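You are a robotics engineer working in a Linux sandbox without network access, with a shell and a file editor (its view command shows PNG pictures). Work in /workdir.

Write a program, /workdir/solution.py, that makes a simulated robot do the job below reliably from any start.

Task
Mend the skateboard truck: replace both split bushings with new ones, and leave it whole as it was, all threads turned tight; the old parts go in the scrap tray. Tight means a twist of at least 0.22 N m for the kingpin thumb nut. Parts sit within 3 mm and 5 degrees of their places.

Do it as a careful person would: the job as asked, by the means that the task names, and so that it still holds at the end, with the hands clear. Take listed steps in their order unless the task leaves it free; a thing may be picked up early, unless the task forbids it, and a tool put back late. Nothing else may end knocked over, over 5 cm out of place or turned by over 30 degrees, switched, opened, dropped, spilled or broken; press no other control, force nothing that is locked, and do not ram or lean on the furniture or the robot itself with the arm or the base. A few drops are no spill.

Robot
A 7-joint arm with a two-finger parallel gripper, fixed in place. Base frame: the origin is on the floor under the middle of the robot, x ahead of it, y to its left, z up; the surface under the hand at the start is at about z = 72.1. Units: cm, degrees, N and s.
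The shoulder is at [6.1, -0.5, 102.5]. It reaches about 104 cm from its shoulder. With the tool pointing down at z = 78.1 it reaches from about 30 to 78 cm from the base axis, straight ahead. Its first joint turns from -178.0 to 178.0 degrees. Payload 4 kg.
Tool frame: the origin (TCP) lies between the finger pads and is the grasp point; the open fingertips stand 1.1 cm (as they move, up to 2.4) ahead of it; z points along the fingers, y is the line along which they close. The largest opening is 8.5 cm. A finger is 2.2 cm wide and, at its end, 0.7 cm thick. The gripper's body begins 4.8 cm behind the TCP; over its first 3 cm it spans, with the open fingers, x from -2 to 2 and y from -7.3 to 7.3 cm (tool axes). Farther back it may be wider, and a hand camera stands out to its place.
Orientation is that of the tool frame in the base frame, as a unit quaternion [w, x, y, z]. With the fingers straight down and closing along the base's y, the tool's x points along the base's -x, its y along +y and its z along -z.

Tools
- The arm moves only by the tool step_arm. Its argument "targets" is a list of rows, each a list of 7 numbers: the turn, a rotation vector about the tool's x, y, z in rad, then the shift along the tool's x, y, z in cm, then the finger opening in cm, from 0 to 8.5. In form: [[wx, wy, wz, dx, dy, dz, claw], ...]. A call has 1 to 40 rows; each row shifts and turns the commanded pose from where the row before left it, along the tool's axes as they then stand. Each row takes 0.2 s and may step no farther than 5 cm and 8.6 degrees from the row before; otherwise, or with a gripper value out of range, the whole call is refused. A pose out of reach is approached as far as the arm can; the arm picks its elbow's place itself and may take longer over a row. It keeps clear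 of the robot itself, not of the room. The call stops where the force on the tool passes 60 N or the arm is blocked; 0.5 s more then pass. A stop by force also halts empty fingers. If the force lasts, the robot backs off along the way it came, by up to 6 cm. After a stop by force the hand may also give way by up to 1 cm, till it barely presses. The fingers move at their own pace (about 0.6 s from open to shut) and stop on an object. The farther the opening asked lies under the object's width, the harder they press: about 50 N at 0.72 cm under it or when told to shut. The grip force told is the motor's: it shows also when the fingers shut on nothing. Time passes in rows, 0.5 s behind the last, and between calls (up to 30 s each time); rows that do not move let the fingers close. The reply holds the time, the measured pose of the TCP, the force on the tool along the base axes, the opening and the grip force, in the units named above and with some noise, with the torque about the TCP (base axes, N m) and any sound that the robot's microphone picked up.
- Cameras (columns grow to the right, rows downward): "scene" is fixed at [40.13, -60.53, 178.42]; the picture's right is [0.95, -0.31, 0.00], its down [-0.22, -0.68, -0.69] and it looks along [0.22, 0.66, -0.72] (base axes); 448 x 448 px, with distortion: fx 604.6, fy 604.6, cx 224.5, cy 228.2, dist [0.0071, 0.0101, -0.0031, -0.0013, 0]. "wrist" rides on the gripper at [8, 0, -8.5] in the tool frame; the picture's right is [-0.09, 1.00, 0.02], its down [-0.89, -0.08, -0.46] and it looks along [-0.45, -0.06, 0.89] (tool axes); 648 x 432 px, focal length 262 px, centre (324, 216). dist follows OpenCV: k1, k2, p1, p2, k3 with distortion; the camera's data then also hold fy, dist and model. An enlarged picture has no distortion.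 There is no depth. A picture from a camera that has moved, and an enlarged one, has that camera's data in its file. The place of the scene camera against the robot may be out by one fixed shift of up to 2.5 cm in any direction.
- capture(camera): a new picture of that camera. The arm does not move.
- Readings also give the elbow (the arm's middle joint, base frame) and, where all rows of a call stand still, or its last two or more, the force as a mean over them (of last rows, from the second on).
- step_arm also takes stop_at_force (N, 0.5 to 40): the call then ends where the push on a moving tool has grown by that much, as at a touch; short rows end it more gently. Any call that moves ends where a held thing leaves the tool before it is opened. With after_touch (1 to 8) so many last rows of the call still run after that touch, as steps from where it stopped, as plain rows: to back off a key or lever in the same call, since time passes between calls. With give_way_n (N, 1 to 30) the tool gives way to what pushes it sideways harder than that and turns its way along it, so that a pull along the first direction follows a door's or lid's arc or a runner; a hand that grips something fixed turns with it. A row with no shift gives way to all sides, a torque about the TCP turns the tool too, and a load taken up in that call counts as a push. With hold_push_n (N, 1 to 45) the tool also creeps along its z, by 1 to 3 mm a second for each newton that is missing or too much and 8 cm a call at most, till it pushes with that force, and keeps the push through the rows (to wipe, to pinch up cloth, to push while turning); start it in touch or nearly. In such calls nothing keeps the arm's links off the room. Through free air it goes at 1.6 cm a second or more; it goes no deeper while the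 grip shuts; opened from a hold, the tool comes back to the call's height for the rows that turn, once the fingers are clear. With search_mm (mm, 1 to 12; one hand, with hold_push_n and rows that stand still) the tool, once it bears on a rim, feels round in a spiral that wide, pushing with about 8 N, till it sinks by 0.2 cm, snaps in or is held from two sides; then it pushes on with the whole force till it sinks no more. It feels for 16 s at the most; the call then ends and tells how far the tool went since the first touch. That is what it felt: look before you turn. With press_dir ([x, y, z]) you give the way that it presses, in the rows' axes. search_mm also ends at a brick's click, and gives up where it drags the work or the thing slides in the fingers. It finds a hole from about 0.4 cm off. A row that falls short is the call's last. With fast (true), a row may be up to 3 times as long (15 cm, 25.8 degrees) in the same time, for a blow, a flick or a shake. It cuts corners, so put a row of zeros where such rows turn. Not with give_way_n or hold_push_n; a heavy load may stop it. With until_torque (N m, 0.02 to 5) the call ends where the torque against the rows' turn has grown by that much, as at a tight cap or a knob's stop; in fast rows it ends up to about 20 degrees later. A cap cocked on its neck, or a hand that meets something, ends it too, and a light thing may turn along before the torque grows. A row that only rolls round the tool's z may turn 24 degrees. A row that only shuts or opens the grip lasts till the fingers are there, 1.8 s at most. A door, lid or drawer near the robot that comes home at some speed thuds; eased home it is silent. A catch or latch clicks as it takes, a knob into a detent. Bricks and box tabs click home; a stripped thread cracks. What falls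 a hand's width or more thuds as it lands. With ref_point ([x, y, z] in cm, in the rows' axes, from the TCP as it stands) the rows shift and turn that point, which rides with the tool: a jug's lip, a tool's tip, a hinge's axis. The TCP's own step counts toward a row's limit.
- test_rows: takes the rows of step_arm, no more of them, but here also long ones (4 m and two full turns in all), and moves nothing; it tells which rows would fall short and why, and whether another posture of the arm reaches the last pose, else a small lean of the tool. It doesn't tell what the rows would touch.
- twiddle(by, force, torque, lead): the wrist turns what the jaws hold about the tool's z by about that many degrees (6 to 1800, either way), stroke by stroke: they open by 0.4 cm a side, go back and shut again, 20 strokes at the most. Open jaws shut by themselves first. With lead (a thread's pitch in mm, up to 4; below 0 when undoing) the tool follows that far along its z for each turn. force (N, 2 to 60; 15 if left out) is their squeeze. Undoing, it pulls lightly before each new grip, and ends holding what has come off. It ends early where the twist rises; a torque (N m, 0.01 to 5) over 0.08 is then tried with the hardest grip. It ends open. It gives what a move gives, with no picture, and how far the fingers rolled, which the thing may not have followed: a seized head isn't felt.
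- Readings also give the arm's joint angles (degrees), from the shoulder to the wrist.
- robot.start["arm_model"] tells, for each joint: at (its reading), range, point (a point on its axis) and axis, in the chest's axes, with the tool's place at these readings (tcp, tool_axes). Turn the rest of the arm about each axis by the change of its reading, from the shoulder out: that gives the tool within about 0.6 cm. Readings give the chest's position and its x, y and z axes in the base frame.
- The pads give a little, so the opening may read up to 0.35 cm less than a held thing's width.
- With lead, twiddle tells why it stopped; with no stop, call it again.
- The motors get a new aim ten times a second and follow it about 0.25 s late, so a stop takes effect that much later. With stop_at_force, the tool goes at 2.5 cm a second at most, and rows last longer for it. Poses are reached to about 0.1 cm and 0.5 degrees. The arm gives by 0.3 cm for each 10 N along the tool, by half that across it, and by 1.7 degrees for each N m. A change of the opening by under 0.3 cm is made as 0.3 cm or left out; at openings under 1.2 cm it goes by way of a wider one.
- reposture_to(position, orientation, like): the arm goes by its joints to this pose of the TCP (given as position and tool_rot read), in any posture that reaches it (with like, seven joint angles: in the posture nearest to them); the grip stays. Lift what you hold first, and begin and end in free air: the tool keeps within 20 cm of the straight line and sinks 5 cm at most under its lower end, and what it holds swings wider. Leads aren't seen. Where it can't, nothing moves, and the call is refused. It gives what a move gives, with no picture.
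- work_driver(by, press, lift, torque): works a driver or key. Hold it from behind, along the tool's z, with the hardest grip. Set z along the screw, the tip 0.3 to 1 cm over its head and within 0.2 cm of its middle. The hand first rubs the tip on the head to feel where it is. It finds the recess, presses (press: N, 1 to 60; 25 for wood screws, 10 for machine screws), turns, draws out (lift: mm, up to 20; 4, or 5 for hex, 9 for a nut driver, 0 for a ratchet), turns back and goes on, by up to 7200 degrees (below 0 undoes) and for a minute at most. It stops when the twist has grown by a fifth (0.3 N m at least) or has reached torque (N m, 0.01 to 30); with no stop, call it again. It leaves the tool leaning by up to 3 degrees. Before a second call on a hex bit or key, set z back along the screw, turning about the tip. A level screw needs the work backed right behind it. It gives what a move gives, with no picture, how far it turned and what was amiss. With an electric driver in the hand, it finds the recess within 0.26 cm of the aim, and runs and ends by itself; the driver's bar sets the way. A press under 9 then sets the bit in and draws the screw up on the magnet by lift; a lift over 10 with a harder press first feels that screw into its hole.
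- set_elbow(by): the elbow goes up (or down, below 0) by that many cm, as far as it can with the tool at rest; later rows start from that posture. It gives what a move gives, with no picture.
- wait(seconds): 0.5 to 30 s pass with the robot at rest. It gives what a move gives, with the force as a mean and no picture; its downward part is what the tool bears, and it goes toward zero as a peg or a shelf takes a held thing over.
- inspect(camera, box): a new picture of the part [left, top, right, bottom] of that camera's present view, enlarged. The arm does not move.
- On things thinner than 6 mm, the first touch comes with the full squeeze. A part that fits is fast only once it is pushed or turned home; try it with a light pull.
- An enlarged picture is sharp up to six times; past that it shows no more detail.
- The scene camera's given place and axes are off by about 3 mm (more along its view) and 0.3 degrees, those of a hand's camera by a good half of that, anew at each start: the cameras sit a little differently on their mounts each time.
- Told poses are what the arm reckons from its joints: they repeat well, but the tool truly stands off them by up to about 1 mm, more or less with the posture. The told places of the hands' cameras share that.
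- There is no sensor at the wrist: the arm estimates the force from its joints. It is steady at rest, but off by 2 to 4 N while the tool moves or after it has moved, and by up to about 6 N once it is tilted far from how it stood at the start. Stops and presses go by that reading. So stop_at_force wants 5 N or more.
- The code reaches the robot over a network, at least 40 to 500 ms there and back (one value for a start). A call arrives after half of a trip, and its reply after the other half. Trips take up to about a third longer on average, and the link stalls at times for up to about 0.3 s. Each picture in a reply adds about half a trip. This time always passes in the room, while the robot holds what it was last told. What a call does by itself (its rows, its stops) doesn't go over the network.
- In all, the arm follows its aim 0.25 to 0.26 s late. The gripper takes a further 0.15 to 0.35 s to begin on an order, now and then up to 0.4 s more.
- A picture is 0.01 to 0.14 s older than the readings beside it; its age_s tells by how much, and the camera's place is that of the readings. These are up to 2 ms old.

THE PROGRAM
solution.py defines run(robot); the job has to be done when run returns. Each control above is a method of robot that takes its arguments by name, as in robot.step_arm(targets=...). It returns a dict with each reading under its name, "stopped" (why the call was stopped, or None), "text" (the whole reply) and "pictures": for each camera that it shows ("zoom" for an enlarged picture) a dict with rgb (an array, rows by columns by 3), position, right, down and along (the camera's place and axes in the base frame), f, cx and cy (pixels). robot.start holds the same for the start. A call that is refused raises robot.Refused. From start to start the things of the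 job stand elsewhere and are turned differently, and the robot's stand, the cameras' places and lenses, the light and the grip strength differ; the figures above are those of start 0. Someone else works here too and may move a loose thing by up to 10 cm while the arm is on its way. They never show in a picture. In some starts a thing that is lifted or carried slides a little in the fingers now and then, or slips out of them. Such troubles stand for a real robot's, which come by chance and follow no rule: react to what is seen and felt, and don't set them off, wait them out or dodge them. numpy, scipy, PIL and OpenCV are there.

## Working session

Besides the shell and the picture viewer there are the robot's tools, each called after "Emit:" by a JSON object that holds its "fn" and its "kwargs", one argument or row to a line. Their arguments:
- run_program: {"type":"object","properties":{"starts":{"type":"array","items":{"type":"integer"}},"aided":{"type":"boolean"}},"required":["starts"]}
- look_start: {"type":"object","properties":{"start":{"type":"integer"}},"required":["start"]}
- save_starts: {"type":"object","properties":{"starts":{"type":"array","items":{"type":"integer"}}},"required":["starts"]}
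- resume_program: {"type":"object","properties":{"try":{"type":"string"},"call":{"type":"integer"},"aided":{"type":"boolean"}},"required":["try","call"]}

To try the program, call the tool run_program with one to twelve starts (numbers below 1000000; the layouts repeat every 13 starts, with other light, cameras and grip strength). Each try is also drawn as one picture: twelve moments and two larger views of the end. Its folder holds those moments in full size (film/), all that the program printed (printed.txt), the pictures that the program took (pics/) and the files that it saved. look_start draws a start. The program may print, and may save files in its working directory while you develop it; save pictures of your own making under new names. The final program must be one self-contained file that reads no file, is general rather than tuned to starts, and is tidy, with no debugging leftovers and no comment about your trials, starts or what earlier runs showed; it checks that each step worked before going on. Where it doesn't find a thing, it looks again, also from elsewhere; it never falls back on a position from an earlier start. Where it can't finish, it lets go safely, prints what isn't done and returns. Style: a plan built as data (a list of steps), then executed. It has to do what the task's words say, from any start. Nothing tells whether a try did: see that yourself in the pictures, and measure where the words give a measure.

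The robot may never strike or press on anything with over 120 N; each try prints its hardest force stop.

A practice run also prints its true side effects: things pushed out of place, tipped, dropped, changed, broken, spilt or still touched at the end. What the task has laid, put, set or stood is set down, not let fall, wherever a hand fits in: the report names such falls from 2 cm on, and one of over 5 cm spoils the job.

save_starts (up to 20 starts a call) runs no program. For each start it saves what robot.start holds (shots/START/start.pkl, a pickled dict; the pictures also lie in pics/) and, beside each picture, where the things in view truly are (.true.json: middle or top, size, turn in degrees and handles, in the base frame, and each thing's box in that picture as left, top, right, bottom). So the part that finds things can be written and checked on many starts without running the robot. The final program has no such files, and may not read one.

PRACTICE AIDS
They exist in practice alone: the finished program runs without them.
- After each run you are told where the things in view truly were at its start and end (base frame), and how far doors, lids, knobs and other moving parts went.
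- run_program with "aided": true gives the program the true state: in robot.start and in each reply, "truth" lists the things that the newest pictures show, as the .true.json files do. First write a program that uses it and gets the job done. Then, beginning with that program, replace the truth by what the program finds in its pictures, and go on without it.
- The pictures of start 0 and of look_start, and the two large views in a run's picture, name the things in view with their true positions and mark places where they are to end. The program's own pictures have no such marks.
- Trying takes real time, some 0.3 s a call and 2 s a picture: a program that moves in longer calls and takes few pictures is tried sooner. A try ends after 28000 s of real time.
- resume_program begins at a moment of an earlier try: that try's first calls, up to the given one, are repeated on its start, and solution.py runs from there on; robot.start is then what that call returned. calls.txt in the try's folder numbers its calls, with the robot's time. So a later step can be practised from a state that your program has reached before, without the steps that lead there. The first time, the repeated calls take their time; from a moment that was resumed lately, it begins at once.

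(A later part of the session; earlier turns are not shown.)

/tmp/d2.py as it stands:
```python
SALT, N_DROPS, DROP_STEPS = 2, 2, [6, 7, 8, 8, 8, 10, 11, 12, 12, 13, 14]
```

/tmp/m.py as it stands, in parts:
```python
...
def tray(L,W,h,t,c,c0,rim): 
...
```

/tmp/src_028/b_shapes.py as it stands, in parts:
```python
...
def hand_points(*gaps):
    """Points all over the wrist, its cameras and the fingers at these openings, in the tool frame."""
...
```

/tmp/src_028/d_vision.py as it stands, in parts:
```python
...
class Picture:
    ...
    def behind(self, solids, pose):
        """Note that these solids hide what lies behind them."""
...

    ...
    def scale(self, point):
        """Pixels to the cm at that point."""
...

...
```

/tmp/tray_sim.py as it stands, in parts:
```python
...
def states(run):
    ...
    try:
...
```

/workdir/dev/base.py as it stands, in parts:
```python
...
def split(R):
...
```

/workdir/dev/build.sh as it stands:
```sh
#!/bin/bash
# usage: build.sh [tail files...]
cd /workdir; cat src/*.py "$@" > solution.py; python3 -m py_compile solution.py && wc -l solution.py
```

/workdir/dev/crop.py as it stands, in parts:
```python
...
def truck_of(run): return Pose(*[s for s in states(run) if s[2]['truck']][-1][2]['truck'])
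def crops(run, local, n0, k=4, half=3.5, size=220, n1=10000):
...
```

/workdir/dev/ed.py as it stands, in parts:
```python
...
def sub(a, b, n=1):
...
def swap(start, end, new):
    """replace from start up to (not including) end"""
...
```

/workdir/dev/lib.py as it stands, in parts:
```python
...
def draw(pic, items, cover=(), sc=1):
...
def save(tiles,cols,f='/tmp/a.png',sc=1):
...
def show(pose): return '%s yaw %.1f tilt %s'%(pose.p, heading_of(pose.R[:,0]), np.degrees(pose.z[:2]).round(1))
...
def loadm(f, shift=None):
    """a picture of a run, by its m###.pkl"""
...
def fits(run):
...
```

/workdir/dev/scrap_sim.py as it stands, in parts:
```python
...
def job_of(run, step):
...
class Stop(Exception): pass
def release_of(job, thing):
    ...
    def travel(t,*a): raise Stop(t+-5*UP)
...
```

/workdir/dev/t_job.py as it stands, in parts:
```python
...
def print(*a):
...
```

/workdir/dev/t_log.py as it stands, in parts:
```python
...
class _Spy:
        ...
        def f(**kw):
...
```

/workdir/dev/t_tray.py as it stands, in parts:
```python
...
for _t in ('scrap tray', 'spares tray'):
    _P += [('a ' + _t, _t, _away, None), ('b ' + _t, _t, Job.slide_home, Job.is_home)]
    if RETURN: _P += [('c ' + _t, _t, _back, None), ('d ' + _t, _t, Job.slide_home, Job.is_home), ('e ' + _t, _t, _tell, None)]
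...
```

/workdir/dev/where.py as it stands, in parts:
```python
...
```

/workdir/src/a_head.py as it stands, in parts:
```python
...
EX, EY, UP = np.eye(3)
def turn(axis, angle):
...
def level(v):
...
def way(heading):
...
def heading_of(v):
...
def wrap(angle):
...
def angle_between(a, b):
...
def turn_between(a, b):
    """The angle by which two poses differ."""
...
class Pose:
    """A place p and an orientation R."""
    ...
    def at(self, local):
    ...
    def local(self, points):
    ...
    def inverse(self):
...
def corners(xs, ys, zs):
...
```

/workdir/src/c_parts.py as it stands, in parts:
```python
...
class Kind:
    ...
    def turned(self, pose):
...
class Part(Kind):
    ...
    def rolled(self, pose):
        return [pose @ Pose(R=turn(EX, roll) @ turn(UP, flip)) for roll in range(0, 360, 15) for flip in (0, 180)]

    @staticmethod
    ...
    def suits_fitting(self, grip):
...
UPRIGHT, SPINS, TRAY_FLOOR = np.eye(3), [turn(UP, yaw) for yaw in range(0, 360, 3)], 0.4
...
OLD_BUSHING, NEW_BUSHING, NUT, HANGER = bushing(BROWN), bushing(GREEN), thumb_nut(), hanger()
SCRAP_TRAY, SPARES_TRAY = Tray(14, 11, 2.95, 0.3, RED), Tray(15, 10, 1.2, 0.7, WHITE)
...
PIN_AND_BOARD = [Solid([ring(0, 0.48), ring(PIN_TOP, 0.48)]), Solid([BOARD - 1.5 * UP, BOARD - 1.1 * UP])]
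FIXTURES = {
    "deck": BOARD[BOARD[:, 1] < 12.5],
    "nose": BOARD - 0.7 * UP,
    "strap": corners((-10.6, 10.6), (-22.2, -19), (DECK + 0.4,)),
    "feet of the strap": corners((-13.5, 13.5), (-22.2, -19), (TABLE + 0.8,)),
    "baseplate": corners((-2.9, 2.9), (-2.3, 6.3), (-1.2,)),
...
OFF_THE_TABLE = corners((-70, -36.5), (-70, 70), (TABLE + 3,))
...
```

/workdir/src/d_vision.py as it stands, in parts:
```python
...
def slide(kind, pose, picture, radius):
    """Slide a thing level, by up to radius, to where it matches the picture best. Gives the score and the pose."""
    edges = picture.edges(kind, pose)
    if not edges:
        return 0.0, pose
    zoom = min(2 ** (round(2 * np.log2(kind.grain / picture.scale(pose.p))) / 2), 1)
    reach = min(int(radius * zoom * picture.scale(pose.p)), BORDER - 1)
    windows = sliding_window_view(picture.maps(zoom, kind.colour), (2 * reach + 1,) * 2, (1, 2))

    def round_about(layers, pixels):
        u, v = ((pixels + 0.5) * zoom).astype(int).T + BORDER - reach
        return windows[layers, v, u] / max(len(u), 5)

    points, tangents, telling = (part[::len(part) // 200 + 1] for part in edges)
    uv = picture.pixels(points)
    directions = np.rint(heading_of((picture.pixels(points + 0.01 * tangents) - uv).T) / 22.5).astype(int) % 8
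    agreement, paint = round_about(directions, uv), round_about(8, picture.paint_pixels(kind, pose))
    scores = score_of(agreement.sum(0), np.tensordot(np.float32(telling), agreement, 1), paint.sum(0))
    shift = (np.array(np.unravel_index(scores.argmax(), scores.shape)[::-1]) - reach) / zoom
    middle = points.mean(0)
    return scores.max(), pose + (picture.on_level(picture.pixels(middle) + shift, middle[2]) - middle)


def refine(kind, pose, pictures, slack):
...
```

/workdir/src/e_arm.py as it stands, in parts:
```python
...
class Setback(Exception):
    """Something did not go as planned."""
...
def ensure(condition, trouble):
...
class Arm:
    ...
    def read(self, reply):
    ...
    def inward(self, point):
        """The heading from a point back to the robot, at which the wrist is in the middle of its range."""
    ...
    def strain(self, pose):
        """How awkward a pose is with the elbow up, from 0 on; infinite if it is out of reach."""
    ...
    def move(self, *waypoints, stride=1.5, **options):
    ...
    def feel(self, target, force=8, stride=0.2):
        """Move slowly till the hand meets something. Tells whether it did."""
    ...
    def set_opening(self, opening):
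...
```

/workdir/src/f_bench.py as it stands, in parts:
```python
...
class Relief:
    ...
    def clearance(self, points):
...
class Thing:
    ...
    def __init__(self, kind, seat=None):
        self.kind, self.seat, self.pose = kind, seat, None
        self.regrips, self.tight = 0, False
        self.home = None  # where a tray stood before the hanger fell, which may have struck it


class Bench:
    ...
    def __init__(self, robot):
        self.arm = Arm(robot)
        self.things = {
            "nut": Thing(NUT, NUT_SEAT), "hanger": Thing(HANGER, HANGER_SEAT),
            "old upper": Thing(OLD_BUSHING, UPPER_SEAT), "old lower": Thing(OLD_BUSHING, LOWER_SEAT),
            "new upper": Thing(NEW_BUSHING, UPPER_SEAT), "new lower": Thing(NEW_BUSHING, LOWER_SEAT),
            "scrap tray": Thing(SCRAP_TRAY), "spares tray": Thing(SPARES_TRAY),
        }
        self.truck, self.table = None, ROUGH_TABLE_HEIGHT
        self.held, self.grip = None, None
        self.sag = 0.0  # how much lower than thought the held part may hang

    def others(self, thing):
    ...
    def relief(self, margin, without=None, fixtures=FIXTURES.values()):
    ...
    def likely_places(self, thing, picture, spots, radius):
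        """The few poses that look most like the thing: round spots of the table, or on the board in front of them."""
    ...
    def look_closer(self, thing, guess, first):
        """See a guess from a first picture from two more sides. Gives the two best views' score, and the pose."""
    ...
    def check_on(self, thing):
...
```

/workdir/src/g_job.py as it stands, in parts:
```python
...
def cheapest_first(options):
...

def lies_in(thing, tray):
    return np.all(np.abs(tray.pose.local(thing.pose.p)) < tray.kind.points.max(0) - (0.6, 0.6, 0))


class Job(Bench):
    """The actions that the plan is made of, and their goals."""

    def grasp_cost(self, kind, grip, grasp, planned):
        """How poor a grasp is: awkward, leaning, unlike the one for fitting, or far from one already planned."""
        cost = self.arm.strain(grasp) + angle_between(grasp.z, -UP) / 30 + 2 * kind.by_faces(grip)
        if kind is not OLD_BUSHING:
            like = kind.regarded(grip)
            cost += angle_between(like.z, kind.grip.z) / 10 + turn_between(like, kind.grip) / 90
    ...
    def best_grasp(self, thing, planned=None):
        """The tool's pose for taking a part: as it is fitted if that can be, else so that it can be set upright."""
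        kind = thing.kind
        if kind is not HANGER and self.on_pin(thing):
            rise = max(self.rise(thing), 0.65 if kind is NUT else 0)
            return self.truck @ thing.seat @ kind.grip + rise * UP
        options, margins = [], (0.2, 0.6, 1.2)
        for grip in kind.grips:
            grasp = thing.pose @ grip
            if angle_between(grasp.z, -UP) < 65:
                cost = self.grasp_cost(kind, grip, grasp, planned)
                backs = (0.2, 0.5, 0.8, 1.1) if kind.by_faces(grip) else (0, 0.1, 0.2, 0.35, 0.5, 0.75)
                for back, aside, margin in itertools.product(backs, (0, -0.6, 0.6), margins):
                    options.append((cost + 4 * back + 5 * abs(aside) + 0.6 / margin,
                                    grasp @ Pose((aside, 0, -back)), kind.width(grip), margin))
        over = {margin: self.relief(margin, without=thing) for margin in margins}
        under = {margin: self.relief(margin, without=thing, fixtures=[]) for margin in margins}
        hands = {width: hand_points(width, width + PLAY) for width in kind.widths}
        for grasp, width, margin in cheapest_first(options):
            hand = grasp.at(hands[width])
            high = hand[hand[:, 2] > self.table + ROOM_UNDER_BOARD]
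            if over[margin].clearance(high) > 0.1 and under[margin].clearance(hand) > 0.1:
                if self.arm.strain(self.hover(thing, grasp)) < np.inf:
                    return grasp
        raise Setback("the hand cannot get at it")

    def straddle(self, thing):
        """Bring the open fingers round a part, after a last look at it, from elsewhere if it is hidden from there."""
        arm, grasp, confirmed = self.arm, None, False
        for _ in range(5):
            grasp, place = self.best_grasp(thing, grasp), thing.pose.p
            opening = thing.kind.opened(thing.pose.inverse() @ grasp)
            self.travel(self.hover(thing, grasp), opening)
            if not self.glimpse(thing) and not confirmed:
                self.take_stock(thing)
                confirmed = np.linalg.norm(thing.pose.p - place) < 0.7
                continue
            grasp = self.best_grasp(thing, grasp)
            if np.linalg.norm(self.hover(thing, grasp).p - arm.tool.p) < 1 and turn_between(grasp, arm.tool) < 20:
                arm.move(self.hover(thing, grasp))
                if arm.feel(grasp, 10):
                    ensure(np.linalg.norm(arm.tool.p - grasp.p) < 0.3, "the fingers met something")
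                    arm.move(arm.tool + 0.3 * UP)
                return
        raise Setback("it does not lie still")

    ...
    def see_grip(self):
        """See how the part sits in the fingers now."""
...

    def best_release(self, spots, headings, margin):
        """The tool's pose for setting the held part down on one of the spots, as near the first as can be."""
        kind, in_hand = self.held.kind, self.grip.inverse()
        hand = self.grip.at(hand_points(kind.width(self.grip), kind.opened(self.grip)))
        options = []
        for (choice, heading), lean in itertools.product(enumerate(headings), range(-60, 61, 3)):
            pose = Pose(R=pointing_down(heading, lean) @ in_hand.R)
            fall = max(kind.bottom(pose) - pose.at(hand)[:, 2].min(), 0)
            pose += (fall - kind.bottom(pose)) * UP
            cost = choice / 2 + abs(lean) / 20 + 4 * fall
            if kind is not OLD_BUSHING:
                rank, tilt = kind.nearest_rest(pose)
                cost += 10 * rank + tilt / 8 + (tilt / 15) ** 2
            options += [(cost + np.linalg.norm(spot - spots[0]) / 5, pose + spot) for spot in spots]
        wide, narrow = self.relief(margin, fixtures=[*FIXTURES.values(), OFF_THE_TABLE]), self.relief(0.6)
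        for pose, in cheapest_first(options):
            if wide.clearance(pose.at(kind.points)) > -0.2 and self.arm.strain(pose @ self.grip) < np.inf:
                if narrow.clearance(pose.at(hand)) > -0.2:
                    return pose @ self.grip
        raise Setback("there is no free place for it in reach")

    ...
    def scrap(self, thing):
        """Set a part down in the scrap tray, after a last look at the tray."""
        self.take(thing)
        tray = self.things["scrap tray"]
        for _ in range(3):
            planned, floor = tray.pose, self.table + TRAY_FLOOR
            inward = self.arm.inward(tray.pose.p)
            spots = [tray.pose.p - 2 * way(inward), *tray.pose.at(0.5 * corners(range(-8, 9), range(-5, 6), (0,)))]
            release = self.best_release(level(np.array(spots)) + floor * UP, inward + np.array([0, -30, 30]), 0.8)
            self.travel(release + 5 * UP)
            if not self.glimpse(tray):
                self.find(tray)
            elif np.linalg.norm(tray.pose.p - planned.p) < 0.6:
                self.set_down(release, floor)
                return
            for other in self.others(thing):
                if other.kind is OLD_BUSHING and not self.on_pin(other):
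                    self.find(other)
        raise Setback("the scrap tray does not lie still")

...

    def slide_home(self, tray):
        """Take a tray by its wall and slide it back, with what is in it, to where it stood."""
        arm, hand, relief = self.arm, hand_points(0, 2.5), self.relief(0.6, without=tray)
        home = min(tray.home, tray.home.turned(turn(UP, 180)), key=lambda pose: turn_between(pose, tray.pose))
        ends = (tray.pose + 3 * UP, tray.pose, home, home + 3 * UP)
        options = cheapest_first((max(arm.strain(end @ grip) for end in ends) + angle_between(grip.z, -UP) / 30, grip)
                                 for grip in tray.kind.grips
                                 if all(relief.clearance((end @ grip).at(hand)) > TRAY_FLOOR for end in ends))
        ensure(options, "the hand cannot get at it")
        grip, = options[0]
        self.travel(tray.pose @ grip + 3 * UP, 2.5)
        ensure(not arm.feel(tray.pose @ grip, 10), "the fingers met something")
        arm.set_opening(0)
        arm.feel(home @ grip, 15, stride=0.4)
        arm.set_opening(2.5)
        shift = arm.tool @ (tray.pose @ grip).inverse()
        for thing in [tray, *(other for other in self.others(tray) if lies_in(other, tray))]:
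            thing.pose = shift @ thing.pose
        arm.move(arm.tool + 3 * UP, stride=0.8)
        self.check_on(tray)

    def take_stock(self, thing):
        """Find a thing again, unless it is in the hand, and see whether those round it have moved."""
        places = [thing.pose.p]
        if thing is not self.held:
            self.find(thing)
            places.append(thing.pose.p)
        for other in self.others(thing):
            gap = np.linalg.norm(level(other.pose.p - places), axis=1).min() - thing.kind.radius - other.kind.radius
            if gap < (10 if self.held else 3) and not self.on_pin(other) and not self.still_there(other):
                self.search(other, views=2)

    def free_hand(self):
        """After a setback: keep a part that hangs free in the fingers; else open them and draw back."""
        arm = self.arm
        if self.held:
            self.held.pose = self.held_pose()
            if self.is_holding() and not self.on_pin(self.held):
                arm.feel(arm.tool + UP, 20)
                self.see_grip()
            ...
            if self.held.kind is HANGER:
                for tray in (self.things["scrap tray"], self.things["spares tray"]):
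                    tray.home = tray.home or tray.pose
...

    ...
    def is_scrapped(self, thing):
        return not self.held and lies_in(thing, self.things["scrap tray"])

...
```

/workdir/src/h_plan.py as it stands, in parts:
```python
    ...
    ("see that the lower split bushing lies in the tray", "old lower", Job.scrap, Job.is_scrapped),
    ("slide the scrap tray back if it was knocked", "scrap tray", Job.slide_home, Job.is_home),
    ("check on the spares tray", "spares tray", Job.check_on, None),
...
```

```bash
cd /workdir && python - <<'EOF'
exec(open('dev/ed.py').read())
sub('''    middle = points.mean(0)
    return scores.max(), pose +''','''    middle = points.mean(0)
    if angle_between(middle - picture.eye, -UP) > 72:  # seen so flatly, it can only be slid across the view
        return scores.max(), pose + picture.camera.R[:, :2] @ shift / picture.scale(middle)
    return scores.max(), pose +''')
sub('def best_release(self, spots, headings, margin):','def best_release(self, spots, headings, *margins):')
swap('        wide, narrow = self.relief(margin, fixtures','        raise Setback("there is no free place','''        options, narrow = cheapest_first(options), self.relief(0.6)
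        for margin in margins:
            wide = self.relief(margin, fixtures=[*FIXTURES.values(), OFF_THE_TABLE])
            for pose, in options:
                if wide.clearance(pose.at(kind.points)) > -0.2 and self.arm.strain(pose @ self.grip) < np.inf:
                    if narrow.clearance(pose.at(hand)) > -0.2:
                        return pose @ self.grip
''')
sub('''            release = self.best_release(level(np.array(spots)) + floor * UP, inward + np.array([0, -30, 30]), 0.8)
''','''            headings = inward + np.array([0, -30, 30, -60, 60, -90, 90])
            release = self.best_release(level(np.array(spots)) + floor * UP, headings, 0.8, 0.4)
''')
EOF
cat > dev/scrap_sim2.py <<'EOF'
__name__='x'
exec(open('/workdir/dev/scrap_sim.py').read())
run=sys.argv[1]; rng=np.random.default_rng(int(run.split('start')[1])); out=[]
for i in range(14):
    job=job_of(run,'undo the thumb'); tray=job.things['scrap tray']
    while i>=7:
        d=job.truck.R@way(rng.uniform(0,360))*rng.uniform(4,10); q=tray.pose+d
        P=job.truck.local(q.at(SCRAP_TRAY.points))
        if P[:,0].max()<max(16,job.truck.local(tray.pose.at(SCRAP_TRAY.points))[:,0].max()) and P[:,1].min()>15.5 and np.linalg.norm(q.p-job.things['spares tray'].pose.p)>15: tray.pose=q; break
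    job.things['nut'].pose=job.things['hanger'].pose=None
    job.things['old upper'].pose=Pose(tray.pose.at((*(rng.normal(0,1.2,2)*(i>0)),1.1)))
    th=job.things['old lower']; t=time.time(); r=release_of(job,th)
    out.append('h%.0f/l%.0f'%(wrap(heading_of(r.R[:,1])-90-job.arm.inward(tray.pose.p)),angle_between(r.z,-UP)) if r else 'NONE')
    if time.time()-t>6: out[-1]+='(%.0fs)'%(time.time()-t)
print(run[4:],' '.join(out))
EOF
ls -d runs/033_* runs/027_start8 | xargs -n1 basename | OMP_NUM_THREADS=1 xargs -P 7 -n1 python dev/scrap_sim2.py
cat > /tmp/g.py <<'EOF'
__name__='x'
exec(open('/workdir/dev/scrap_sim.py').read())
for run in ('033_start9','033_start21'):
    job=job_of(run,'scrap the lower'); th=job.things['old lower']; tray=job.things['scrap tray']
    th.pose=[f for f in fits(run) if f[1]=='OLD_BUSHING' and f[0]=='look_closer'][-1][4]
    print(run,show(job.truck.inverse()@th.pose),tray.pose.local(th.pose.p))
    home=tray.pose
    for d in (0,3,6,9):
        tray.pose=home+d*job.truck.R[:,1]
        try: print(d,show(job.truck.inverse()@job.best_grasp(th)))
        except Setback as e: print(d,e)
EOF
python /tmp/g.py
```

```text
start8 h30/l12 h0/l9 h0/l3 h0/l18 h0/l18 h0/l0 h0/l18 h0/l18 h0/l9 h0/l9 h0/l12 h0/l24 h0/l12 h0/l12
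start2 h30/l15 h0/l6 h0/l9 h0/l12 h0/l3 h0/l3 h-30/l3 h-0/l0 h30/l0 h0/l6 h30/l15 h0/l3 h0/l18 h0/l3
start0 h60/l36(8s) h-30/l21 h-0/l18 h-0/l18 h-0/l9 h30/l21 h-0/l18 h0/l18 h-0/l3 h0/l9 h0/l18 h0/l15 h0/l21 h0/l15
start12 h0/l33(10s) h-30/l27 h0/l18 h-30/l21 h0/l24 h0/l27 h0/l24 h-30/l18 h-30/l36 h0/l12 h30/l12 h0/l36 h0/l12 h0/l24
start10 h60/l30(9s) h0/l9 h60/l30(9s) h0/l9 h0/l18 h0/l21 h-30/l30 h0/l18 h-30/l15 h0/l12 h0/l12 h30/l33 h0/l18 h0/l21
start1 h30/l21 h0/l3 h-30/l12 h0/l12 h-30/l18 h0/l12 h30/l21 h30/l6 h60/l33(8s) h-60/l18(6s) h0/l24 h0/l6 h0/l21 h-30/l18
start16 h30/l33(14s) h-30/l15 h0/l24 h0/l24 h-30/l24 h0/l21 h0/l12 h30/l18 h60/l6 h30/l21 h30/l18 h-30/l27 h-0/l6 h30/l21
start21 h30/l18 h0/l3 h0/l18 h0/l18 h-30/l0 h-30/l0 h-30/l12 h0/l9 h0/l24 h0/l21 h0/l12 h-30/l24 h0/l24 h-0/l18
start5 h-30/l18 h-30/l0 h0/l18 h0/l18 h0/l0 h0/l15 h0/l0 h-30/l0 h0/l6 h-30/l21 h-0/l24 h0/l3 h-30/l0 h0/l3
start4 h60/l21(8s) h0/l18 h0/l15 h0/l27 h0/l18 h0/l15 h0/l18 h0/l15 h0/l12 h0/l21 h0/l21 h0/l24 h60/l39 h0/l15
start6 h30/l39 h0/l21 h0/l21 h0/l21 h-30/l24 h0/l15 h0/l21 h0/l21 h0/l27 h0/l15 h0/l21 h0/l21 h0/l30 h0/l18
start7 h60/l0 h-30/l24 h0/l24 h0/l6 h-30/l24 h60/l0 h0/l21 h0/l3 h0/l12 h0/l18 h-0/l18 h0/l15 h-30/l24 h0/l21
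start9 h30/l39 h0/l33 h0/l24 h-30/l45 h30/l39 h0/l33 h0/l33 h0/l36 h0/l39 h0/l15 h0/l30 h0/l42 h30/l24 h0/l36
033_start9 [ 8.82  22.165 -7.514] yaw -5.2 tilt [-0.4 -0.2] [-8.602 -3.301  0.721]
0 the hand cannot get at it
3 [ 7.766 21.678 -5.471] yaw 24.8 tilt [25.7 11.9]
6 [ 7.766 21.678 -5.471] yaw 24.8 tilt [25.7 11.9]
9 [ 7.766 21.678 -5.471] yaw 24.8 tilt [25.7 11.9]
033_start21 [10.496 16.831 -6.987] yaw -146.7 tilt [47.2 32.5] [8.583 4.413 1.241]
0 the hand cannot get at it
3 [ 9.746 16.314 -5.378] yaw 34.6 tilt [23.2 16. ]
6 [ 9.746 16.314 -5.378] yaw 34.6 tilt [23.2 16. ]
9 [ 9.746 16.314 -5.378] yaw 34.6 tilt [23.2 16. ]
```

```bash
cd /workdir && python - <<'EOF'
exec(open('dev/ed.py').read())
sub('''        """The tool's pose for taking a part: as it is fitted if that can be, else so that it can be set upright."""''',
    '''        """The tool's pose for taking a part: as it is fitted, else so that it can be set upright, else None."""''')
sub('''                    return grasp
        raise Setback("the hand cannot get at it")
''','''                    return grasp
        return None

    def make_room(self, thing):
        """Slide a tray aside, so that the hand can get at a part in or beside it. Gives the grasp."""
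        tray = min(self.trays, key=lambda tray: np.linalg.norm(tray.pose.p - thing.pose.p))
        start = tray.pose
        around = np.vstack([other.pose.at(other.kind.points) for other in self.others(tray) if not tray.holds(other)])
        for heading in (100, 140, 180):
            shift = self.truck.R @ (5 * way(heading))
            if not tray.covers(around - shift).any():
                self.note_slide(tray, start + shift)
                grasp = self.best_grasp(thing)
                self.note_slide(tray, start)
                if grasp:
                    tray.home = tray.home or start
                    self.slide_tray(tray, start + shift)
                    return grasp
        raise Setback("the hand cannot get at it")
''')
sub('''            grasp, place = self.best_grasp(thing, grasp), thing.pose.p
''','''            grasp, place = self.best_grasp(thing, grasp) or self.make_room(thing), thing.pose.p
''')
sub('''            grasp = self.best_grasp(thing, grasp)
''','''            grasp = self.best_grasp(thing, grasp) or self.make_room(thing)
''')
swap('def lies_in(thing, tray):','class Job(Bench)','')
sub('lies_in(thing, self.things["scrap tray"])','self.things["scrap tray"].holds(thing)')
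swap('    def slide_home(self, tray):','    def take_stock','''    def note_slide(self, tray, pose):
        """Note that a tray has this pose now, and that what it holds has gone with it."""
        shift = pose @ tray.pose.inverse()
        for thing in [tray, *filter(tray.holds, self.others(tray))]:
            thing.pose = shift @ thing.pose

    def slide_tray(self, tray, target=None):
        """Take a tray by its wall and slide it to a target, or back to where it stood."""
        arm, target = self.arm, target or tray.home
        target = min(target, target.turned(turn(UP, 180)), key=lambda pose: turn_between(pose, tray.pose))
        hand, relief = hand_points(0, 2.5), self.relief(0.6, without=tray)
        ends = (tray.pose + 3 * UP, tray.pose, target, target + 3 * UP)
        options = cheapest_first((max(arm.strain(end @ grip) for end in ends) + angle_between(grip.z, -UP) / 30, grip)
                                 for grip in tray.kind.grips
                                 if all(relief.clearance((end @ grip).at(hand)) > TRAY_FLOOR for end in ends))
        ensure(options, "the hand cannot get at the tray")
        grip, = options[0]
        self.travel(tray.pose @ grip + 3 * UP, 2.5)
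        ensure(not arm.feel(tray.pose @ grip, 10), "the fingers met something")
        arm.set_opening(0)
        arm.feel(target @ grip, 15, stride=0.4)
        arm.set_opening(2.5)
        self.note_slide(tray, target)
        arm.move(arm.tool + 3 * UP, stride=0.8)
        self.check_on(tray)

''')
sub('for tray in (self.things["scrap tray"], self.things["spares tray"]):','for tray in self.trays:')
sub('''        self.truck, self.table = None, ROUGH''','''        self.trays = [thing for thing in self.things.values() if not thing.seat]
        self.truck, self.table = None, ROUGH''')
sub('''        self.home = None  # where a tray stood before the hanger fell, which may have struck it
''','''        self.home = None  # where a tray stood before it was slid aside, or the hanger fell and may have struck it

    def covers(self, points):
        """Which of these points are inside this tray."""
        return np.all(np.abs(self.pose.local(points)) < self.kind.points.max(0) + (-0.6, -0.6, 0.9), -1)

    def holds(self, other):
        return bool(other.kind is not HANGER and self.covers(other.pose.p))
''')
sub('Job.slide_home','Job.slide_tray',2)
sub('back if it was knocked"','back if it was shifted"',2)
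EOF
sed -i 's/slide_home/slide_tray/g' dev/t_tray.py
awk '/DROP fit the hanger/,0' runs/033_start10/log.txt | grep "  L \|  C \|  M " | cut -c1-170 | head -14
cat > /tmp/h.py <<'EOF'
exec(open('/workdir/dev/crop.py').read())
run='033_start10'; T=truck_of(run); c=T.local(np.array([63.3,6.4,81.0])); print(c)
n0=[s for s in states(run) if 'fit the hanger' in s[0]][0][1]
save(crops(run,c,n0+10,k=4,half=14,size=320),4)
EOF
python /tmp/h.py
```

```text
  L HANGER 143 [0.36, 0.34, 0.33, 0.32, 0.31] [array([-14.2,  16.9,   0.6]), array([-8.3, -0.2,  0.5]), array([-9.8, -5.2,  0.2])] 252.3s
  M look_closer HANGER [147, 145, 143] 0.12 [58.19 25.76 82.9 ] yaw 68.2 z [-53.2  21.3   0.7] | truck [-12.04  18.46   1.82] yaw 61.9 z [-50.5  27.1   0.7] | err [-5.11 
  C 0.17 [0.15, 0.01, 0.19]
  M look_closer HANGER [149, 151, 143] 0.27 [63.69  7.42 81.59] yaw 16.6 z [ -1.6 -18.6  54.2] | truck [-8.59 -0.37  0.5 ] yaw 10.2 z [ -3.7 -18.3  54.2] | err [0.39 1.02
  C 0.31 [0.25, 0.25, 0.37]
  M look_closer HANGER [155, 153, 143] 0.31 [62.74  2.3  79.24] yaw 142.2 z [-18.3 -24.2  48.6] | truck [-10.09  -5.36  -1.85] yaw 135.9 z [-20.9 -22.1  48.6] | err [-0.5
  C 0.34 [0.32, 0.26, 0.36]
  L HANGER 157 [0.42, 0.41, 0.39, 0.38, 0.36] [array([-12.2,   3.6,   5.8]), array([-10. ,  -5.4,   0. ]), array([-8.4, -0.3,  0.5]), array([-0.4,  3.7,  0.9])] 104.3s
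  M look_closer HANGER [161, 159, 157] 0.14 [62.64  9.48 88.  ] yaw 23.0 z [-19.3  44.1  31.1] | truck [-9.4   1.8   6.91] yaw 16.6 z [-14.3  45.9  31.1] | err [-0.66  3.
  C 0.17 [0.21, 0.11, 0.13]
  M look_closer HANGER [165, 163, 157] 0.26 [62.71  1.88 80.94] yaw 142.9 z [ -3.1 -11.1  56.1] | truck [-10.17  -5.77  -0.15] yaw 136.6 z [ -4.3 -10.7  56.1] | err [-0.5
  C 0.31 [0.3, 0.2, 0.32]
  M look_closer HANGER [167, 169, 157] 0.26 [63.69  7.53 81.58] yaw 24.7 z [  6.9 -16.8  54.3] | truck [-8.57 -0.26  0.49] yaw 18.4 z [  5.  -17.5  54.3] | err [0.39 1.13
  C 0.29 [0.23, 0.22, 0.35]
[-9.087 -1.343 -0.087]
```

View /tmp/a.png

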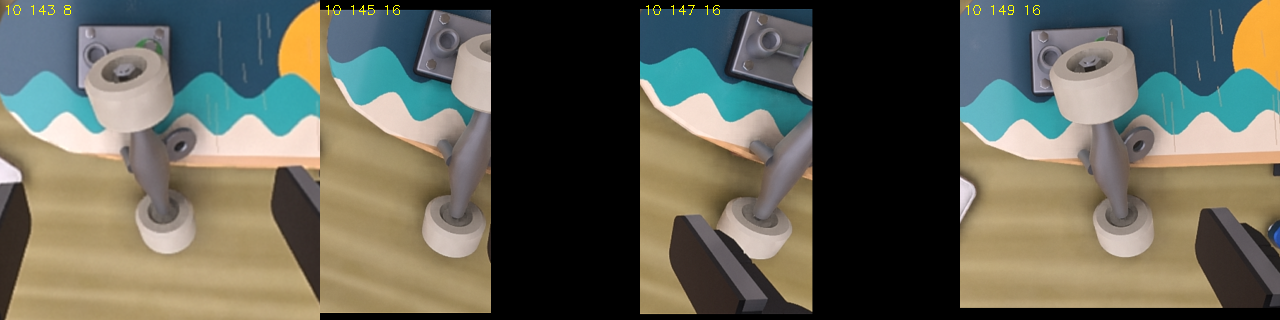

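```bash
cd /workdir && python - <<'EOF'
exec(open('dev/ed.py').read())
sub('''        return [pose @ Pose(R=turn(EX, roll) @ turn(UP, flip)) for roll in range(0, 360, 15) for flip in (0, 180)]
''','''        slopes = range(-40, 41, 20) if self is HANGER else (0,)
        return [pose.turned(turn(np.cross(UP, pose.R[:, 0]), slope)) @ Pose(R=turn(EX, roll) @ turn(UP, flip))
                for slope, roll, flip in corners(slopes, range(0, 360, 15), (0, 180))]
''')
EOF
cat > /tmp/h.py <<'EOF'
__name__='x'
exec(open('/workdir/dev/scrap_sim.py').read())
run='033_start10'; job=job_of(run,'fit the hanger'); th=job.things['hanger']
P=lambda n,run=run: loadm('/workdir/runs/%s/m%03d.pkl'%(run,n)).behind(PIN_AND_BOARD,job.truck)
first=P(143); point=first.meta['point']; nine=10*corners((0,-1,1),(0,-1,1),(0,))@turn(UP,job.arm.inward(point)).T
t=time.time(); G=job.likely_places(th,first,point+nine,6); print(time.time()-t,[show(job.truck.inverse()@g) for g in G])
it=iter([P(149),P(151)]); job.look=lambda *a: next(it); job.pass_over=lambda *a: None
s,p=job.look_closer(th,G[0],first); print(s,show(p)); th.pose=p
g=job.best_grasp(th); print(g and show(job.truck.inverse()@g), g and HANGER.suits_fitting(p.inverse()@g))
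tiles=[draw(P(n),[(HANGER,p)]) for n in (143,149)]
run='033_start12'; job=job_of(run,'fit the hanger'); th=job.things['hanger']
f=[f for f in fits(run) if f[2]==[178]][-1]; a=P(178,run); job.held=th; job.grip=f[4].inverse()@a.tool
b=P(181,run); job.arm.tool=b.tool; job.arm.gap=3.6; job.arm.squeeze=50; job.look=lambda *a:b
print(show(job.grip)); print(job.see_grip(),show(job.grip)); tiles.append(draw(b,[(HANGER,th.pose)]))
save(tiles,3,sc=420/tiles[0].shape[1])
EOF
python /tmp/h.py
```

```text
59.82666516304016 ['[-9.556 -0.521  0.226] yaw 16.7 tilt [-29.5 -23. ]', '[-15.21   19.116   0.517] yaw 69.0 tilt [-41.5  27.9]', '[-9.838 -4.757  0.956] yaw -35.7 tilt [-21.8 -46.2]', '[-10.037  -9.95    0.444] yaw 78.9 tilt [-56.2   1.8]']
0.660949023849368 [62.746  7.186 81.343] yaw 23.2 tilt [-26.9 -25.8]
[-2.801 -0.865  6.121] yaw -69.8 tilt [32.7 15.4] False
[ 8.621 -2.047 -1.302] yaw -89.8 tilt [-0.1 45.4]
True [ 8.657 -2.09  -1.314] yaw -89.6 tilt [-0.1 44.4]
```

View /tmp/a.png

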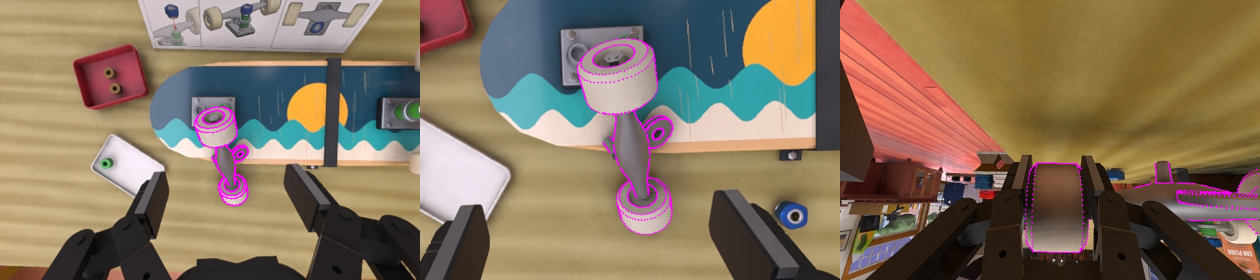

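```bash
cd /workdir && rm -rf /tmp/src_034 && cp -r src /tmp/src_034 && dev/build.sh dev/t_log.py dev/t_job.py dev/t_drop.py /tmp/d2.py && awk 'length>120' src/*.py
```

```text
1532 solution.py
```

Emit:
{"fn": "run_program", "kwargs": {
  "starts": [7,9,10,12,21,13,15,17,18,19,20,22],
  "aided": true
}}

```text
start 7: the program ran to its end; ended at 903 s after 227 calls; force stops 0; side effects: none; picture: runs/034_start7/film.png
truly, at the start (base frame, cm): barrel bushing middle [51.6, 25.1, 72.6], turned -38.0 degrees; wheeled truck hanger middle [64.0, -5.3, 82.1], turned -89.0 degrees; barrel bushing middle [53.1, 18.1, 72.6], turned 126.0 degrees; kingpin thumb nut middle [64.1, -7.5, 84.3], turned 51.0 degrees; split bushing middle [64.1, -7.5, 80.5], turned -89.0 degrees; split bushing middle [64.1, -7.5, 82.5], turned -89.0 degrees; scrap tray inside top [71.2, 16.5, 71.9], turned -94.0 degrees
truly, at the end (base frame, cm): barrel bushing middle [64.1, -7.6, 82.5], turned -158.0 degrees; wheeled truck hanger middle [64.1, -5.3, 82.1], turned -89.0 degrees; barrel bushing middle [64.1, -7.5, 80.5], turned 7.0 degrees; kingpin thumb nut middle [64.1, -7.5, 84.1], turned 73.0 degrees; split bushing middle [71.4, 18.0, 72.6], turned 15.0 degrees; split bushing middle [68.9, 15.2, 72.6], turned 15.0 degrees; scrap tray inside top [71.4, 16.5, 71.9], turned -94.0 degrees; spares tray middle [53.6, 23.1, 72.1], turned -72.0 degrees; scrap tray middle [71.4, 16.5, 73.0], turned -94.0 degrees
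Done: both bushings are replaced, the nut is tight and the old ones lie in the s

start 9: the program ran to its end; ended at 1240 s after 304 calls; force stops 0; side effects: none; picture: runs/034_start9/film.png
truly, at the start (base frame, cm): barrel bushing middle [57.1, 43.9, 72.3], turned 72.0 degrees; wheeled truck hanger middle [71.8, 21.3, 81.8], turned -85.0 degrees; barrel bushing middle [59.1, 37.2, 72.3], turned 126.0 degrees; kingpin thumb nut middle [72.0, 19.2, 83.9], turned -85.0 degrees; split bushing middle [72.0, 19.2, 80.2], turned -85.0 degrees; split bushing middle [72.0, 19.2, 82.2], turned -85.0 degrees; scrap tray inside top [76.8, 51.0, 71.6], turned -99.0 degrees
truly, at the end (base frame, cm): barrel bushing middle [72.1, 19.1, 80.2], turned 32.0 degrees; wheeled truck hanger middle [71.8, 21.3, 81.8], turned -84.0 degrees; barrel bushing middle [72.0, 19.1, 82.2], turned -5.0 degrees; kingpin thumb nut middle [72.0, 19.2, 83.9], turned 79.0 degrees; split bushing middle [76.2, 49.7, 72.3], turned -174.0 degrees; split bushing middle [78.5, 52.4, 72.3], turned 39.0 degrees; scrap tray inside top [77.0, 51.2, 71.6], turned -99.0 degrees; spares tray middle [59.2, 41.0, 71.8], turned -47.0 degrees
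Done: both bushings are replaced, the nut is tight and the old ones lie in the s

start 10: the program ran to its end; ended at 1278 s after 349 calls; force stops 0; side effects: none; picture: runs/034_start10/film.png
truly, at the start (base frame, cm): barrel bushing middle [58.1, 33.8, 74.0], turned -15.0 degrees; wheeled truck hanger middle [71.9, 10.9, 83.5], turned -84.0 degrees; barrel bushing middle [54.4, 26.2, 74.0], turned -9.0 degrees; kingpin thumb nut middle [72.2, 8.7, 85.7], turned 100.0 degrees; split bushing middle [72.2, 8.7, 81.8], turned -84.0 degrees; split bushing middle [72.2, 8.7, 83.8], turned -84.0 degrees; scrap tray inside top [77.1, 34.0, 73.3], turned -68.0 degrees; spares tray middle [57.6, 28.9, 73.5], turned -115.0 degrees
truly, at the end (base frame, cm): barrel bushing middle [72.2, 8.7, 83.8], turned -161.0 degrees; wheeled truck hanger middle [72.0, 10.9, 83.5], turned -83.0 degrees; barrel bushing middle [72.2, 8.7, 81.8], turned -63.0 degrees; kingpin thumb nut middle [72.2, 8.7, 85.5], turned -34.0 degrees; split bushing middle [76.3, 32.0, 74.0], turned 23.0 degrees; split bushing middle [78.8, 34.5, 74.0], turned 24.0 degrees; scrap tray inside top [77.2, 34.1, 73.3], turned -68.0 degrees; spares tray middle [55.7, 29.8, 73.5], turned -118.0 degrees; truck leaflet middle [96.7, 6.0, 86.1], turned -85.0 degrees; scrap tray middle [77.2, 34.1, 74.4], turned -68.0 degrees
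Done: both bushings are replaced, the nut is tight and the old ones lie in the s

start 12: the program ran to its end; ended at 1134 s after 293 calls; force stops 0; side effects: none; picture: runs/034_start12/film.png
truly, at the start (base frame, cm): barrel bushing middle [26.3, 57.1, 72.8], turned 117.0 degrees; wheeled truck hanger middle [50.1, 50.9, 82.3], turned -50.0 degrees; barrel bushing middle [31.9, 53.3, 72.8], turned 86.0 degrees; kingpin thumb nut middle [51.6, 49.3, 84.3], turned -50.0 degrees; split bushing middle [51.6, 49.3, 82.6], turned -50.0 degrees; scrap tray inside top [41.3, 74.3, 72.1], turned -53.0 degrees
truly, at the end (base frame, cm): barrel bushing middle [51.6, 49.3, 82.6], turned 3.0 degrees; wheeled truck hanger middle [50.2, 50.9, 82.3], turned -49.0 degrees; kingpin thumb nut middle [51.6, 49.3, 84.3], turned 113.0 degrees; split bushing middle [41.4, 73.0, 72.8], turned 64.0 degrees; split bushing middle [42.3, 76.7, 72.8], turned 67.0 degrees; scrap tray inside top [41.3, 74.4, 72.1], turned -53.0 degrees; spares tray middle [29.4, 56.5, 72.3], turned -39.0 degrees; scrap tray middle [41.3, 74.4, 73.2], turned -53.0 degrees
Done: both bushings are replaced, the nut is tight and the old ones lie in the s

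start 21: the program ran to its end; ended at 1470 s after 701 calls; force stops 0; side effects: none; picture: runs/034_start21/film.png
truly, at the start (base frame, cm): barrel bushing middle [61.9, 40.0, 73.9], turned -86.0 degrees; wheeled truck hanger middle [65.7, 7.9, 83.4], turned -92.0 degrees; barrel bushing middle [58.8, 34.4, 73.9], turned -119.0 degrees; kingpin thumb nut middle [65.6, 5.7, 85.4], turned 38.0 degrees; split bushing middle [65.6, 5.7, 81.7], turned -92.0 degrees; split bushing middle [65.6, 5.7, 83.7], turned -92.0 degrees; scrap tray inside top [72.7, 30.9, 73.2], turned -93.0 degrees
truly, at the end (base frame, cm): barrel bushing middle [61.9, 40.0, 73.9], turned -86.0 degrees; wheeled truck hanger middle [47.6, 3.3, 75.2], turned -2.0 degrees; barrel bushing middle [58.8, 34.4, 73.9], turned -119.0 degrees; split bushing middle [71.3, 32.0, 73.9], turned 25.0 degrees; scrap tray inside top [72.7, 31.0, 73.2], turned -93.0 degrees; scrap tray middle [72.7, 31.0, 74.3], turned -93.0 degrees; truck leaflet middle [91.9, 4.5, 86.1], turned -92.0 degrees
Not done: scrap the lower split bushing

start 13: the program ran to its end; ended at 2301 s after 494 calls; force stops 0; side effects: none; picture: runs/034_start13/film.png
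truly, at the start (base frame, cm): barrel bushing middle [58.9, 24.2, 73.2], turned 16.0 degrees; wheeled truck hanger middle [73.2, 5.1, 82.7], turned -91.0 degrees; barrel bushing middle [57.0, 19.6, 73.2], turned -124.0 degrees; kingpin thumb nut middle [73.1, 2.9, 84.7], turned -91.0 degrees; split bushing middle [73.1, 2.9, 81.1], turned -91.0 degrees; split bushing middle [73.1, 2.9, 83.1], turned -91.0 degrees; scrap tray inside top [80.8, 26.8, 72.5], turned -75.0 degrees
truly, at the end (base frame, cm): barrel bushing middle [73.1, 2.9, 81.1], turned -154.0 degrees; wheeled truck hanger middle [50.1, 41.1, 76.2], turned 72.0 degrees; barrel bushing middle [47.2, 43.7, 73.2], turned -146.0 degrees; kingpin thumb nut middle [51.7, -18.7, 73.1], turned 179.0 degrees; split bushing middle [79.7, 25.1, 73.2], turned 20.0 degrees; split bushing middle [82.3, 28.3, 73.2], turned 20.0 degrees; scrap tray inside top [80.8, 26.8, 72.5], turned -75.0 degrees; scrap tray middle [80.8, 26.8, 73.6], turned -75.0 degrees
Not done: fit the hanger

start 15: the program ran to its end; ended at 1362 s after 406 calls; force stops 0; side effects: none; picture: runs/034_start15/film.png
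truly, at the start (base frame, cm): barrel bushing middle [54.7, 20.1, 72.6], turned -16.0 degrees; wheeled truck hanger middle [71.5, -0.4, 82.1], turned -92.0 degrees; barrel bushing middle [60.3, 12.1, 72.6], turned 99.0 degrees; kingpin thumb nut middle [71.4, -2.6, 84.1], turned -92.0 degrees; split bushing middle [71.4, -2.6, 80.4], turned -92.0 degrees; split bushing middle [71.4, -2.6, 82.4], turned -92.0 degrees; scrap tray inside top [77.9, 25.5, 71.9], turned -101.0 degrees
truly, at the end (base frame, cm): barrel bushing middle [71.5, -2.6, 82.4], turned -125.0 degrees; wheeled truck hanger middle [71.6, -0.4, 82.1], turned -92.0 degrees; barrel bushing middle [71.4, -2.6, 80.4], turned 49.0 degrees; kingpin thumb nut middle [71.4, -2.6, 84.1], turned -22.0 degrees; split bushing middle [77.0, 24.1, 72.6], turned 20.0 degrees; split bushing middle [79.8, 26.3, 72.6], turned 20.0 degrees; scrap tray inside top [78.0, 25.5, 71.9], turned -101.0 degrees; spares tray middle [58.4, 17.0, 72.1], turned -46.0 degrees; scrap tray middle [78.0, 25.5, 73.0], turned -101.0 degrees; truck leaflet middle [96.9, 3.9, 84.7], turned -92.0 degrees
Done: both bushings are replaced, the nut is tight and the old ones lie in the s

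start 17: the program ran to its end; ended at 911 s after 227 calls; force stops 0; side effects: none; picture: runs/034_start17/film.png
truly, at the start (base frame, cm): barrel bushing middle [69.2, -6.9, 73.1], turned 162.0 degrees; wheeled truck hanger middle [61.0, -30.7, 82.6], turned -134.0 degrees; barrel bushing middle [68.0, -11.7, 73.1], turned -3.0 degrees; kingpin thumb nut middle [59.5, -32.3, 84.9], turned 117.0 degrees; split bushing middle [59.5, -32.3, 81.0], turned -134.0 degrees; split bushing middle [59.5, -32.3, 83.0], turned -134.0 degrees; scrap tray inside top [80.9, -20.9, 72.4], turned -114.0 degrees
truly, at the end (base frame, cm): barrel bushing middle [59.5, -32.3, 83.0], turned 27.0 degrees; wheeled truck hanger middle [61.1, -30.7, 82.6], turned -134.0 degrees; kingpin thumb nut middle [59.5, -32.3, 84.6], turned 110.0 degrees; split bushing middle [78.7, -20.0, 73.1], turned -15.0 degrees; split bushing middle [82.5, -21.1, 73.1], turned -14.0 degrees; scrap tray inside top [81.0, -21.0, 72.4], turned -114.0 degrees; spares tray middle [70.5, -10.0, 72.6], turned -98.0 degrees; scrap tray middle [81.0, -21.0, 73.5], turned -114.0 degrees
Done: both bushings are replaced, the nut is tight and the old ones lie in the s

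start 18: the program ran to its end; ended at 1164 s after 337 calls; force stops 0; side effects: none; picture: runs/034_start18/film.png
truly, at the start (base frame, cm): barrel bushing middle [55.1, 20.7, 73.2], turned -35.0 degrees; wheeled truck hanger middle [66.6, -2.3, 82.7], turned -97.0 degrees; barrel bushing middle [53.4, 12.0, 73.2], turned -82.0 degrees; kingpin thumb nut middle [66.4, -4.4, 84.7], turned -97.0 degrees; split bushing middle [66.4, -4.4, 81.0], turned -97.0 degrees; split bushing middle [66.4, -4.4, 83.0], turned -97.0 degrees; scrap tray inside top [75.4, 21.2, 72.5], turned -90.0 degrees
truly, at the end (base frame, cm): barrel bushing middle [66.4, -4.5, 81.0], turned -146.0 degrees; wheeled truck hanger middle [66.6, -2.3, 82.7], turned -97.0 degrees; barrel bushing middle [66.4, -4.5, 83.0], turned 166.0 degrees; kingpin thumb nut middle [66.4, -4.4, 84.7], turned -35.0 degrees; split bushing middle [77.6, 21.8, 73.2], turned 18.0 degrees; split bushing middle [73.9, 21.7, 73.2], turned 18.0 degrees; scrap tray inside top [75.5, 21.2, 72.5], turned -90.0 degrees; spares tray middle [54.7, 17.3, 72.7], turned -116.0 degrees; scrap tray middle [75.5, 21.2, 73.6], turned -90.0 degrees; truck leaflet middle [93.6, -8.7, 85.3], turned -105.0 degrees
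Done: both bushings are replaced, the nut is tight and the old ones lie in the s

start 19: the program ran to its end; ended at 868 s after 325 calls; force stops 0; side effects: none; picture: runs/034_start19/film.png
truly, at the start (base frame, cm): barrel bushing middle [30.9, 56.8, 72.2], turned -59.0 degrees; wheeled truck hanger middle [50.2, 50.7, 81.7], turned -46.0 degrees; barrel bushing middle [35.4, 54.2, 72.2], turned 65.0 degrees; kingpin thumb nut middle [51.7, 49.1, 83.7], turned -46.0 degrees; split bushing middle [51.7, 49.1, 82.0], turned -46.0 degrees; scrap tray inside top [39.7, 74.1, 71.5], turned -40.0 degrees; spares tray middle [33.6, 57.7, 71.7], turned -44.0 degrees
truly, at the end (base frame, cm): barrel bushing middle [30.9, 56.8, 72.2], turned -59.0 degrees; wheeled truck hanger middle [50.2, 50.7, 81.7], turned -46.0 degrees; barrel bushing middle [35.4, 54.2, 72.2], turned 65.0 degrees; kingpin thumb nut middle [53.2, 32.3, 72.6], turned -111.0 degrees; split bushing middle [51.7, 49.1, 82.0], turned -46.0 degrees; scrap tray inside top [39.7, 74.1, 71.5], turned -40.0 degrees; spares tray middle [33.6, 57.7, 71.7], turned -44.0 degrees; scrap tray middle [39.7, 74.1, 72.6], turned -40.0 degrees
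Not done: undo the thumb nut and lay it aside

start 20: the program ran to its end; ended at 1284 s after 607 calls; force stops 0; side effects: none; picture: runs/034_start20/film.png
truly, at the start (base frame, cm): barrel bushing middle [51.6, 25.1, 72.6], turned -38.0 degrees; wheeled truck hanger middle [64.0, -5.3, 82.1], turned -89.0 degrees; barrel bushing middle [53.1, 18.1, 72.6], turned 126.0 degrees; kingpin thumb nut middle [64.1, -7.5, 84.3], turned 51.0 degrees; split bushing middle [64.1, -7.5, 82.5], turned -89.0 degrees; scrap tray inside top [71.2, 16.5, 71.9], turned -94.0 degrees
truly, at the end (base frame, cm): barrel bushing middle [51.6, 25.1, 72.6], turned -38.0 degrees; wheeled truck hanger middle [64.0, -5.3, 82.1], turned -89.0 degrees; barrel bushing middle [53.1, 18.1, 72.6], turned 126.0 degrees; kingpin thumb nut middle [43.3, -29.7, 72.5], turned 138.0 degrees; scrap tray inside top [71.2, 16.6, 71.9], turned -94.0 degrees; truck leaflet middle [89.6, -9.0, 84.8], turned -93.0 degrees; scrap tray middle [71.2, 16.6, 73.0], turned -94.0 degrees; spares tray middle [53.6, 23.1, 72.1], turned -72.0 degrees
Not done: take the upper split bushing off to the scrap tray

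start 22: the program ran to its end; ended at 1195 s after 322 calls; force stops 0; side effects: none; picture: runs/034_start22/film.png
truly, at the start (base frame, cm): barrel bushing middle [57.1, 43.9, 72.3], turned 72.0 degrees; wheeled truck hanger middle [71.8, 21.3, 81.8], turned -85.0 degrees; barrel bushing middle [59.1, 37.2, 72.3], turned 126.0 degrees; kingpin thumb nut middle [72.0, 19.2, 83.9], turned -85.0 degrees; split bushing middle [72.0, 19.2, 80.2], turned -85.0 degrees; split bushing middle [72.0, 19.2, 82.2], turned -85.0 degrees; scrap tray inside top [76.8, 51.0, 71.6], turned -99.0 degrees
truly, at the end (base frame, cm): wheeled truck hanger middle [71.9, 21.3, 81.8], turned -85.0 degrees; barrel bushing middle [72.0, 19.1, 82.2], turned 4.0 degrees; kingpin thumb nut middle [72.0, 19.2, 83.9], turned 93.0 degrees; split bushing middle [76.3, 50.7, 72.3], turned 41.0 degrees; split bushing middle [79.0, 52.5, 72.3], turned 36.0 degrees; scrap tray inside top [77.0, 51.1, 71.6], turned -99.0 degrees; spares tray middle [59.3, 40.9, 71.8], turned -46.0 degrees
Done: both bushings are replaced, the nut is tight and the old ones lie in the s
```

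```bash
cd /workdir && for s in 21 13 19 20; do echo == $s; grep -n "DROP\|Setback" runs/034_start$s/log.txt | grep -v forced | cut -d: -f2- | uniq -c | cut -c1-150; done; python dev/where.py 034_start21:split 034_start20:split 034_start19:thumb 034_start13:hanger; grep -c "stop_at_force': 15" runs/034_*/log.txt | tr '\n' ' '
python -c "
import cv2,numpy as np,glob
ims=[]
for s in (21,13,19,20):
    im=cv2.imread(sorted(glob.glob('runs/034_start%d/film/*.png'%s))[-1])[100:,120:520].copy(); cv2.putText(im,str(s),(5,25),0,.8,(0,255,255),2); ims.append(im)
cv2.imwrite('/tmp/a.png',np.vstack([np.hstack(ims[:2]),np.hstack(ims[2:])]))
"
```

```text
== 21
      1 ! DROP scrap the lower split bushing 0.45 [ 4.31 14.2   0.05]
      1 Setback (scrap the lower split bushing): it is nowhere to be seen
== 13
      1 ! DROP fit the hanger 0.87 [0.04 3.17 8.52]
      1 Setback (fit the hanger): the hand cannot get at it
      1 Setback (fit the hanger): it is nowhere to be seen
== 19
      1 ! DROP undo the thumb nut and lay it aside 0.49 [-10.72 -12.47   0.12]
      1 Setback (undo the thumb nut and lay it aside): it is nowhere to be seen
== 20
      1 ! DROP take the upper split bushing off to the scrap tray 0.54 [ 4.81 16.1  -0.69]
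      1 Setback (take the upper split bushing off to the scrap tray): it is nowhere to be seen
034_start21: 078 [-0.1, 0.0, 6.1] t0; 080 [4.6, 26.5, -2.0] t3; 084 [4.7, 26.5, -7.1] t0; 114 [2.2, 6.0, -7.5] t180
034_start20: 004 [0.0, 0.0, 2.8] t0; 010 [0.0, 0.0, 0.8] t0; 078 [0.0, 0.1, 6.1] t0; 083 [7.6, -23.0, -7.0] t90
034_start19: 004 [-0.0, 0.0, 4.5] t0; 061 [0.0, -0.1, 6.4] t0; 066 [-10.6, -13.1, -6.6] t90
034_start13: 092 [-0.0, 2.2, 5.5] t1; 095 [-18.0, -4.0, -3.7] t18; 101 [-18.0, -4.1, -5.8] t17; 143 [-23.9, 37.7, -4.1] t124
runs/034_start10/log.txt:0 runs/034_start12/log.txt:0 runs/034_start13/log.txt:0 runs/034_start15/log.txt:1 runs/034_start17/log.txt:0 runs/034_start18/log.txt:0 runs/034_start19/log.txt:0 runs/034_start20/log.txt:0 runs/034_start21/log.txt:0 runs/034_start22/log.txt:1 runs/034_start7/log.txt:0 runs/034_start9/log.txt:0 
```

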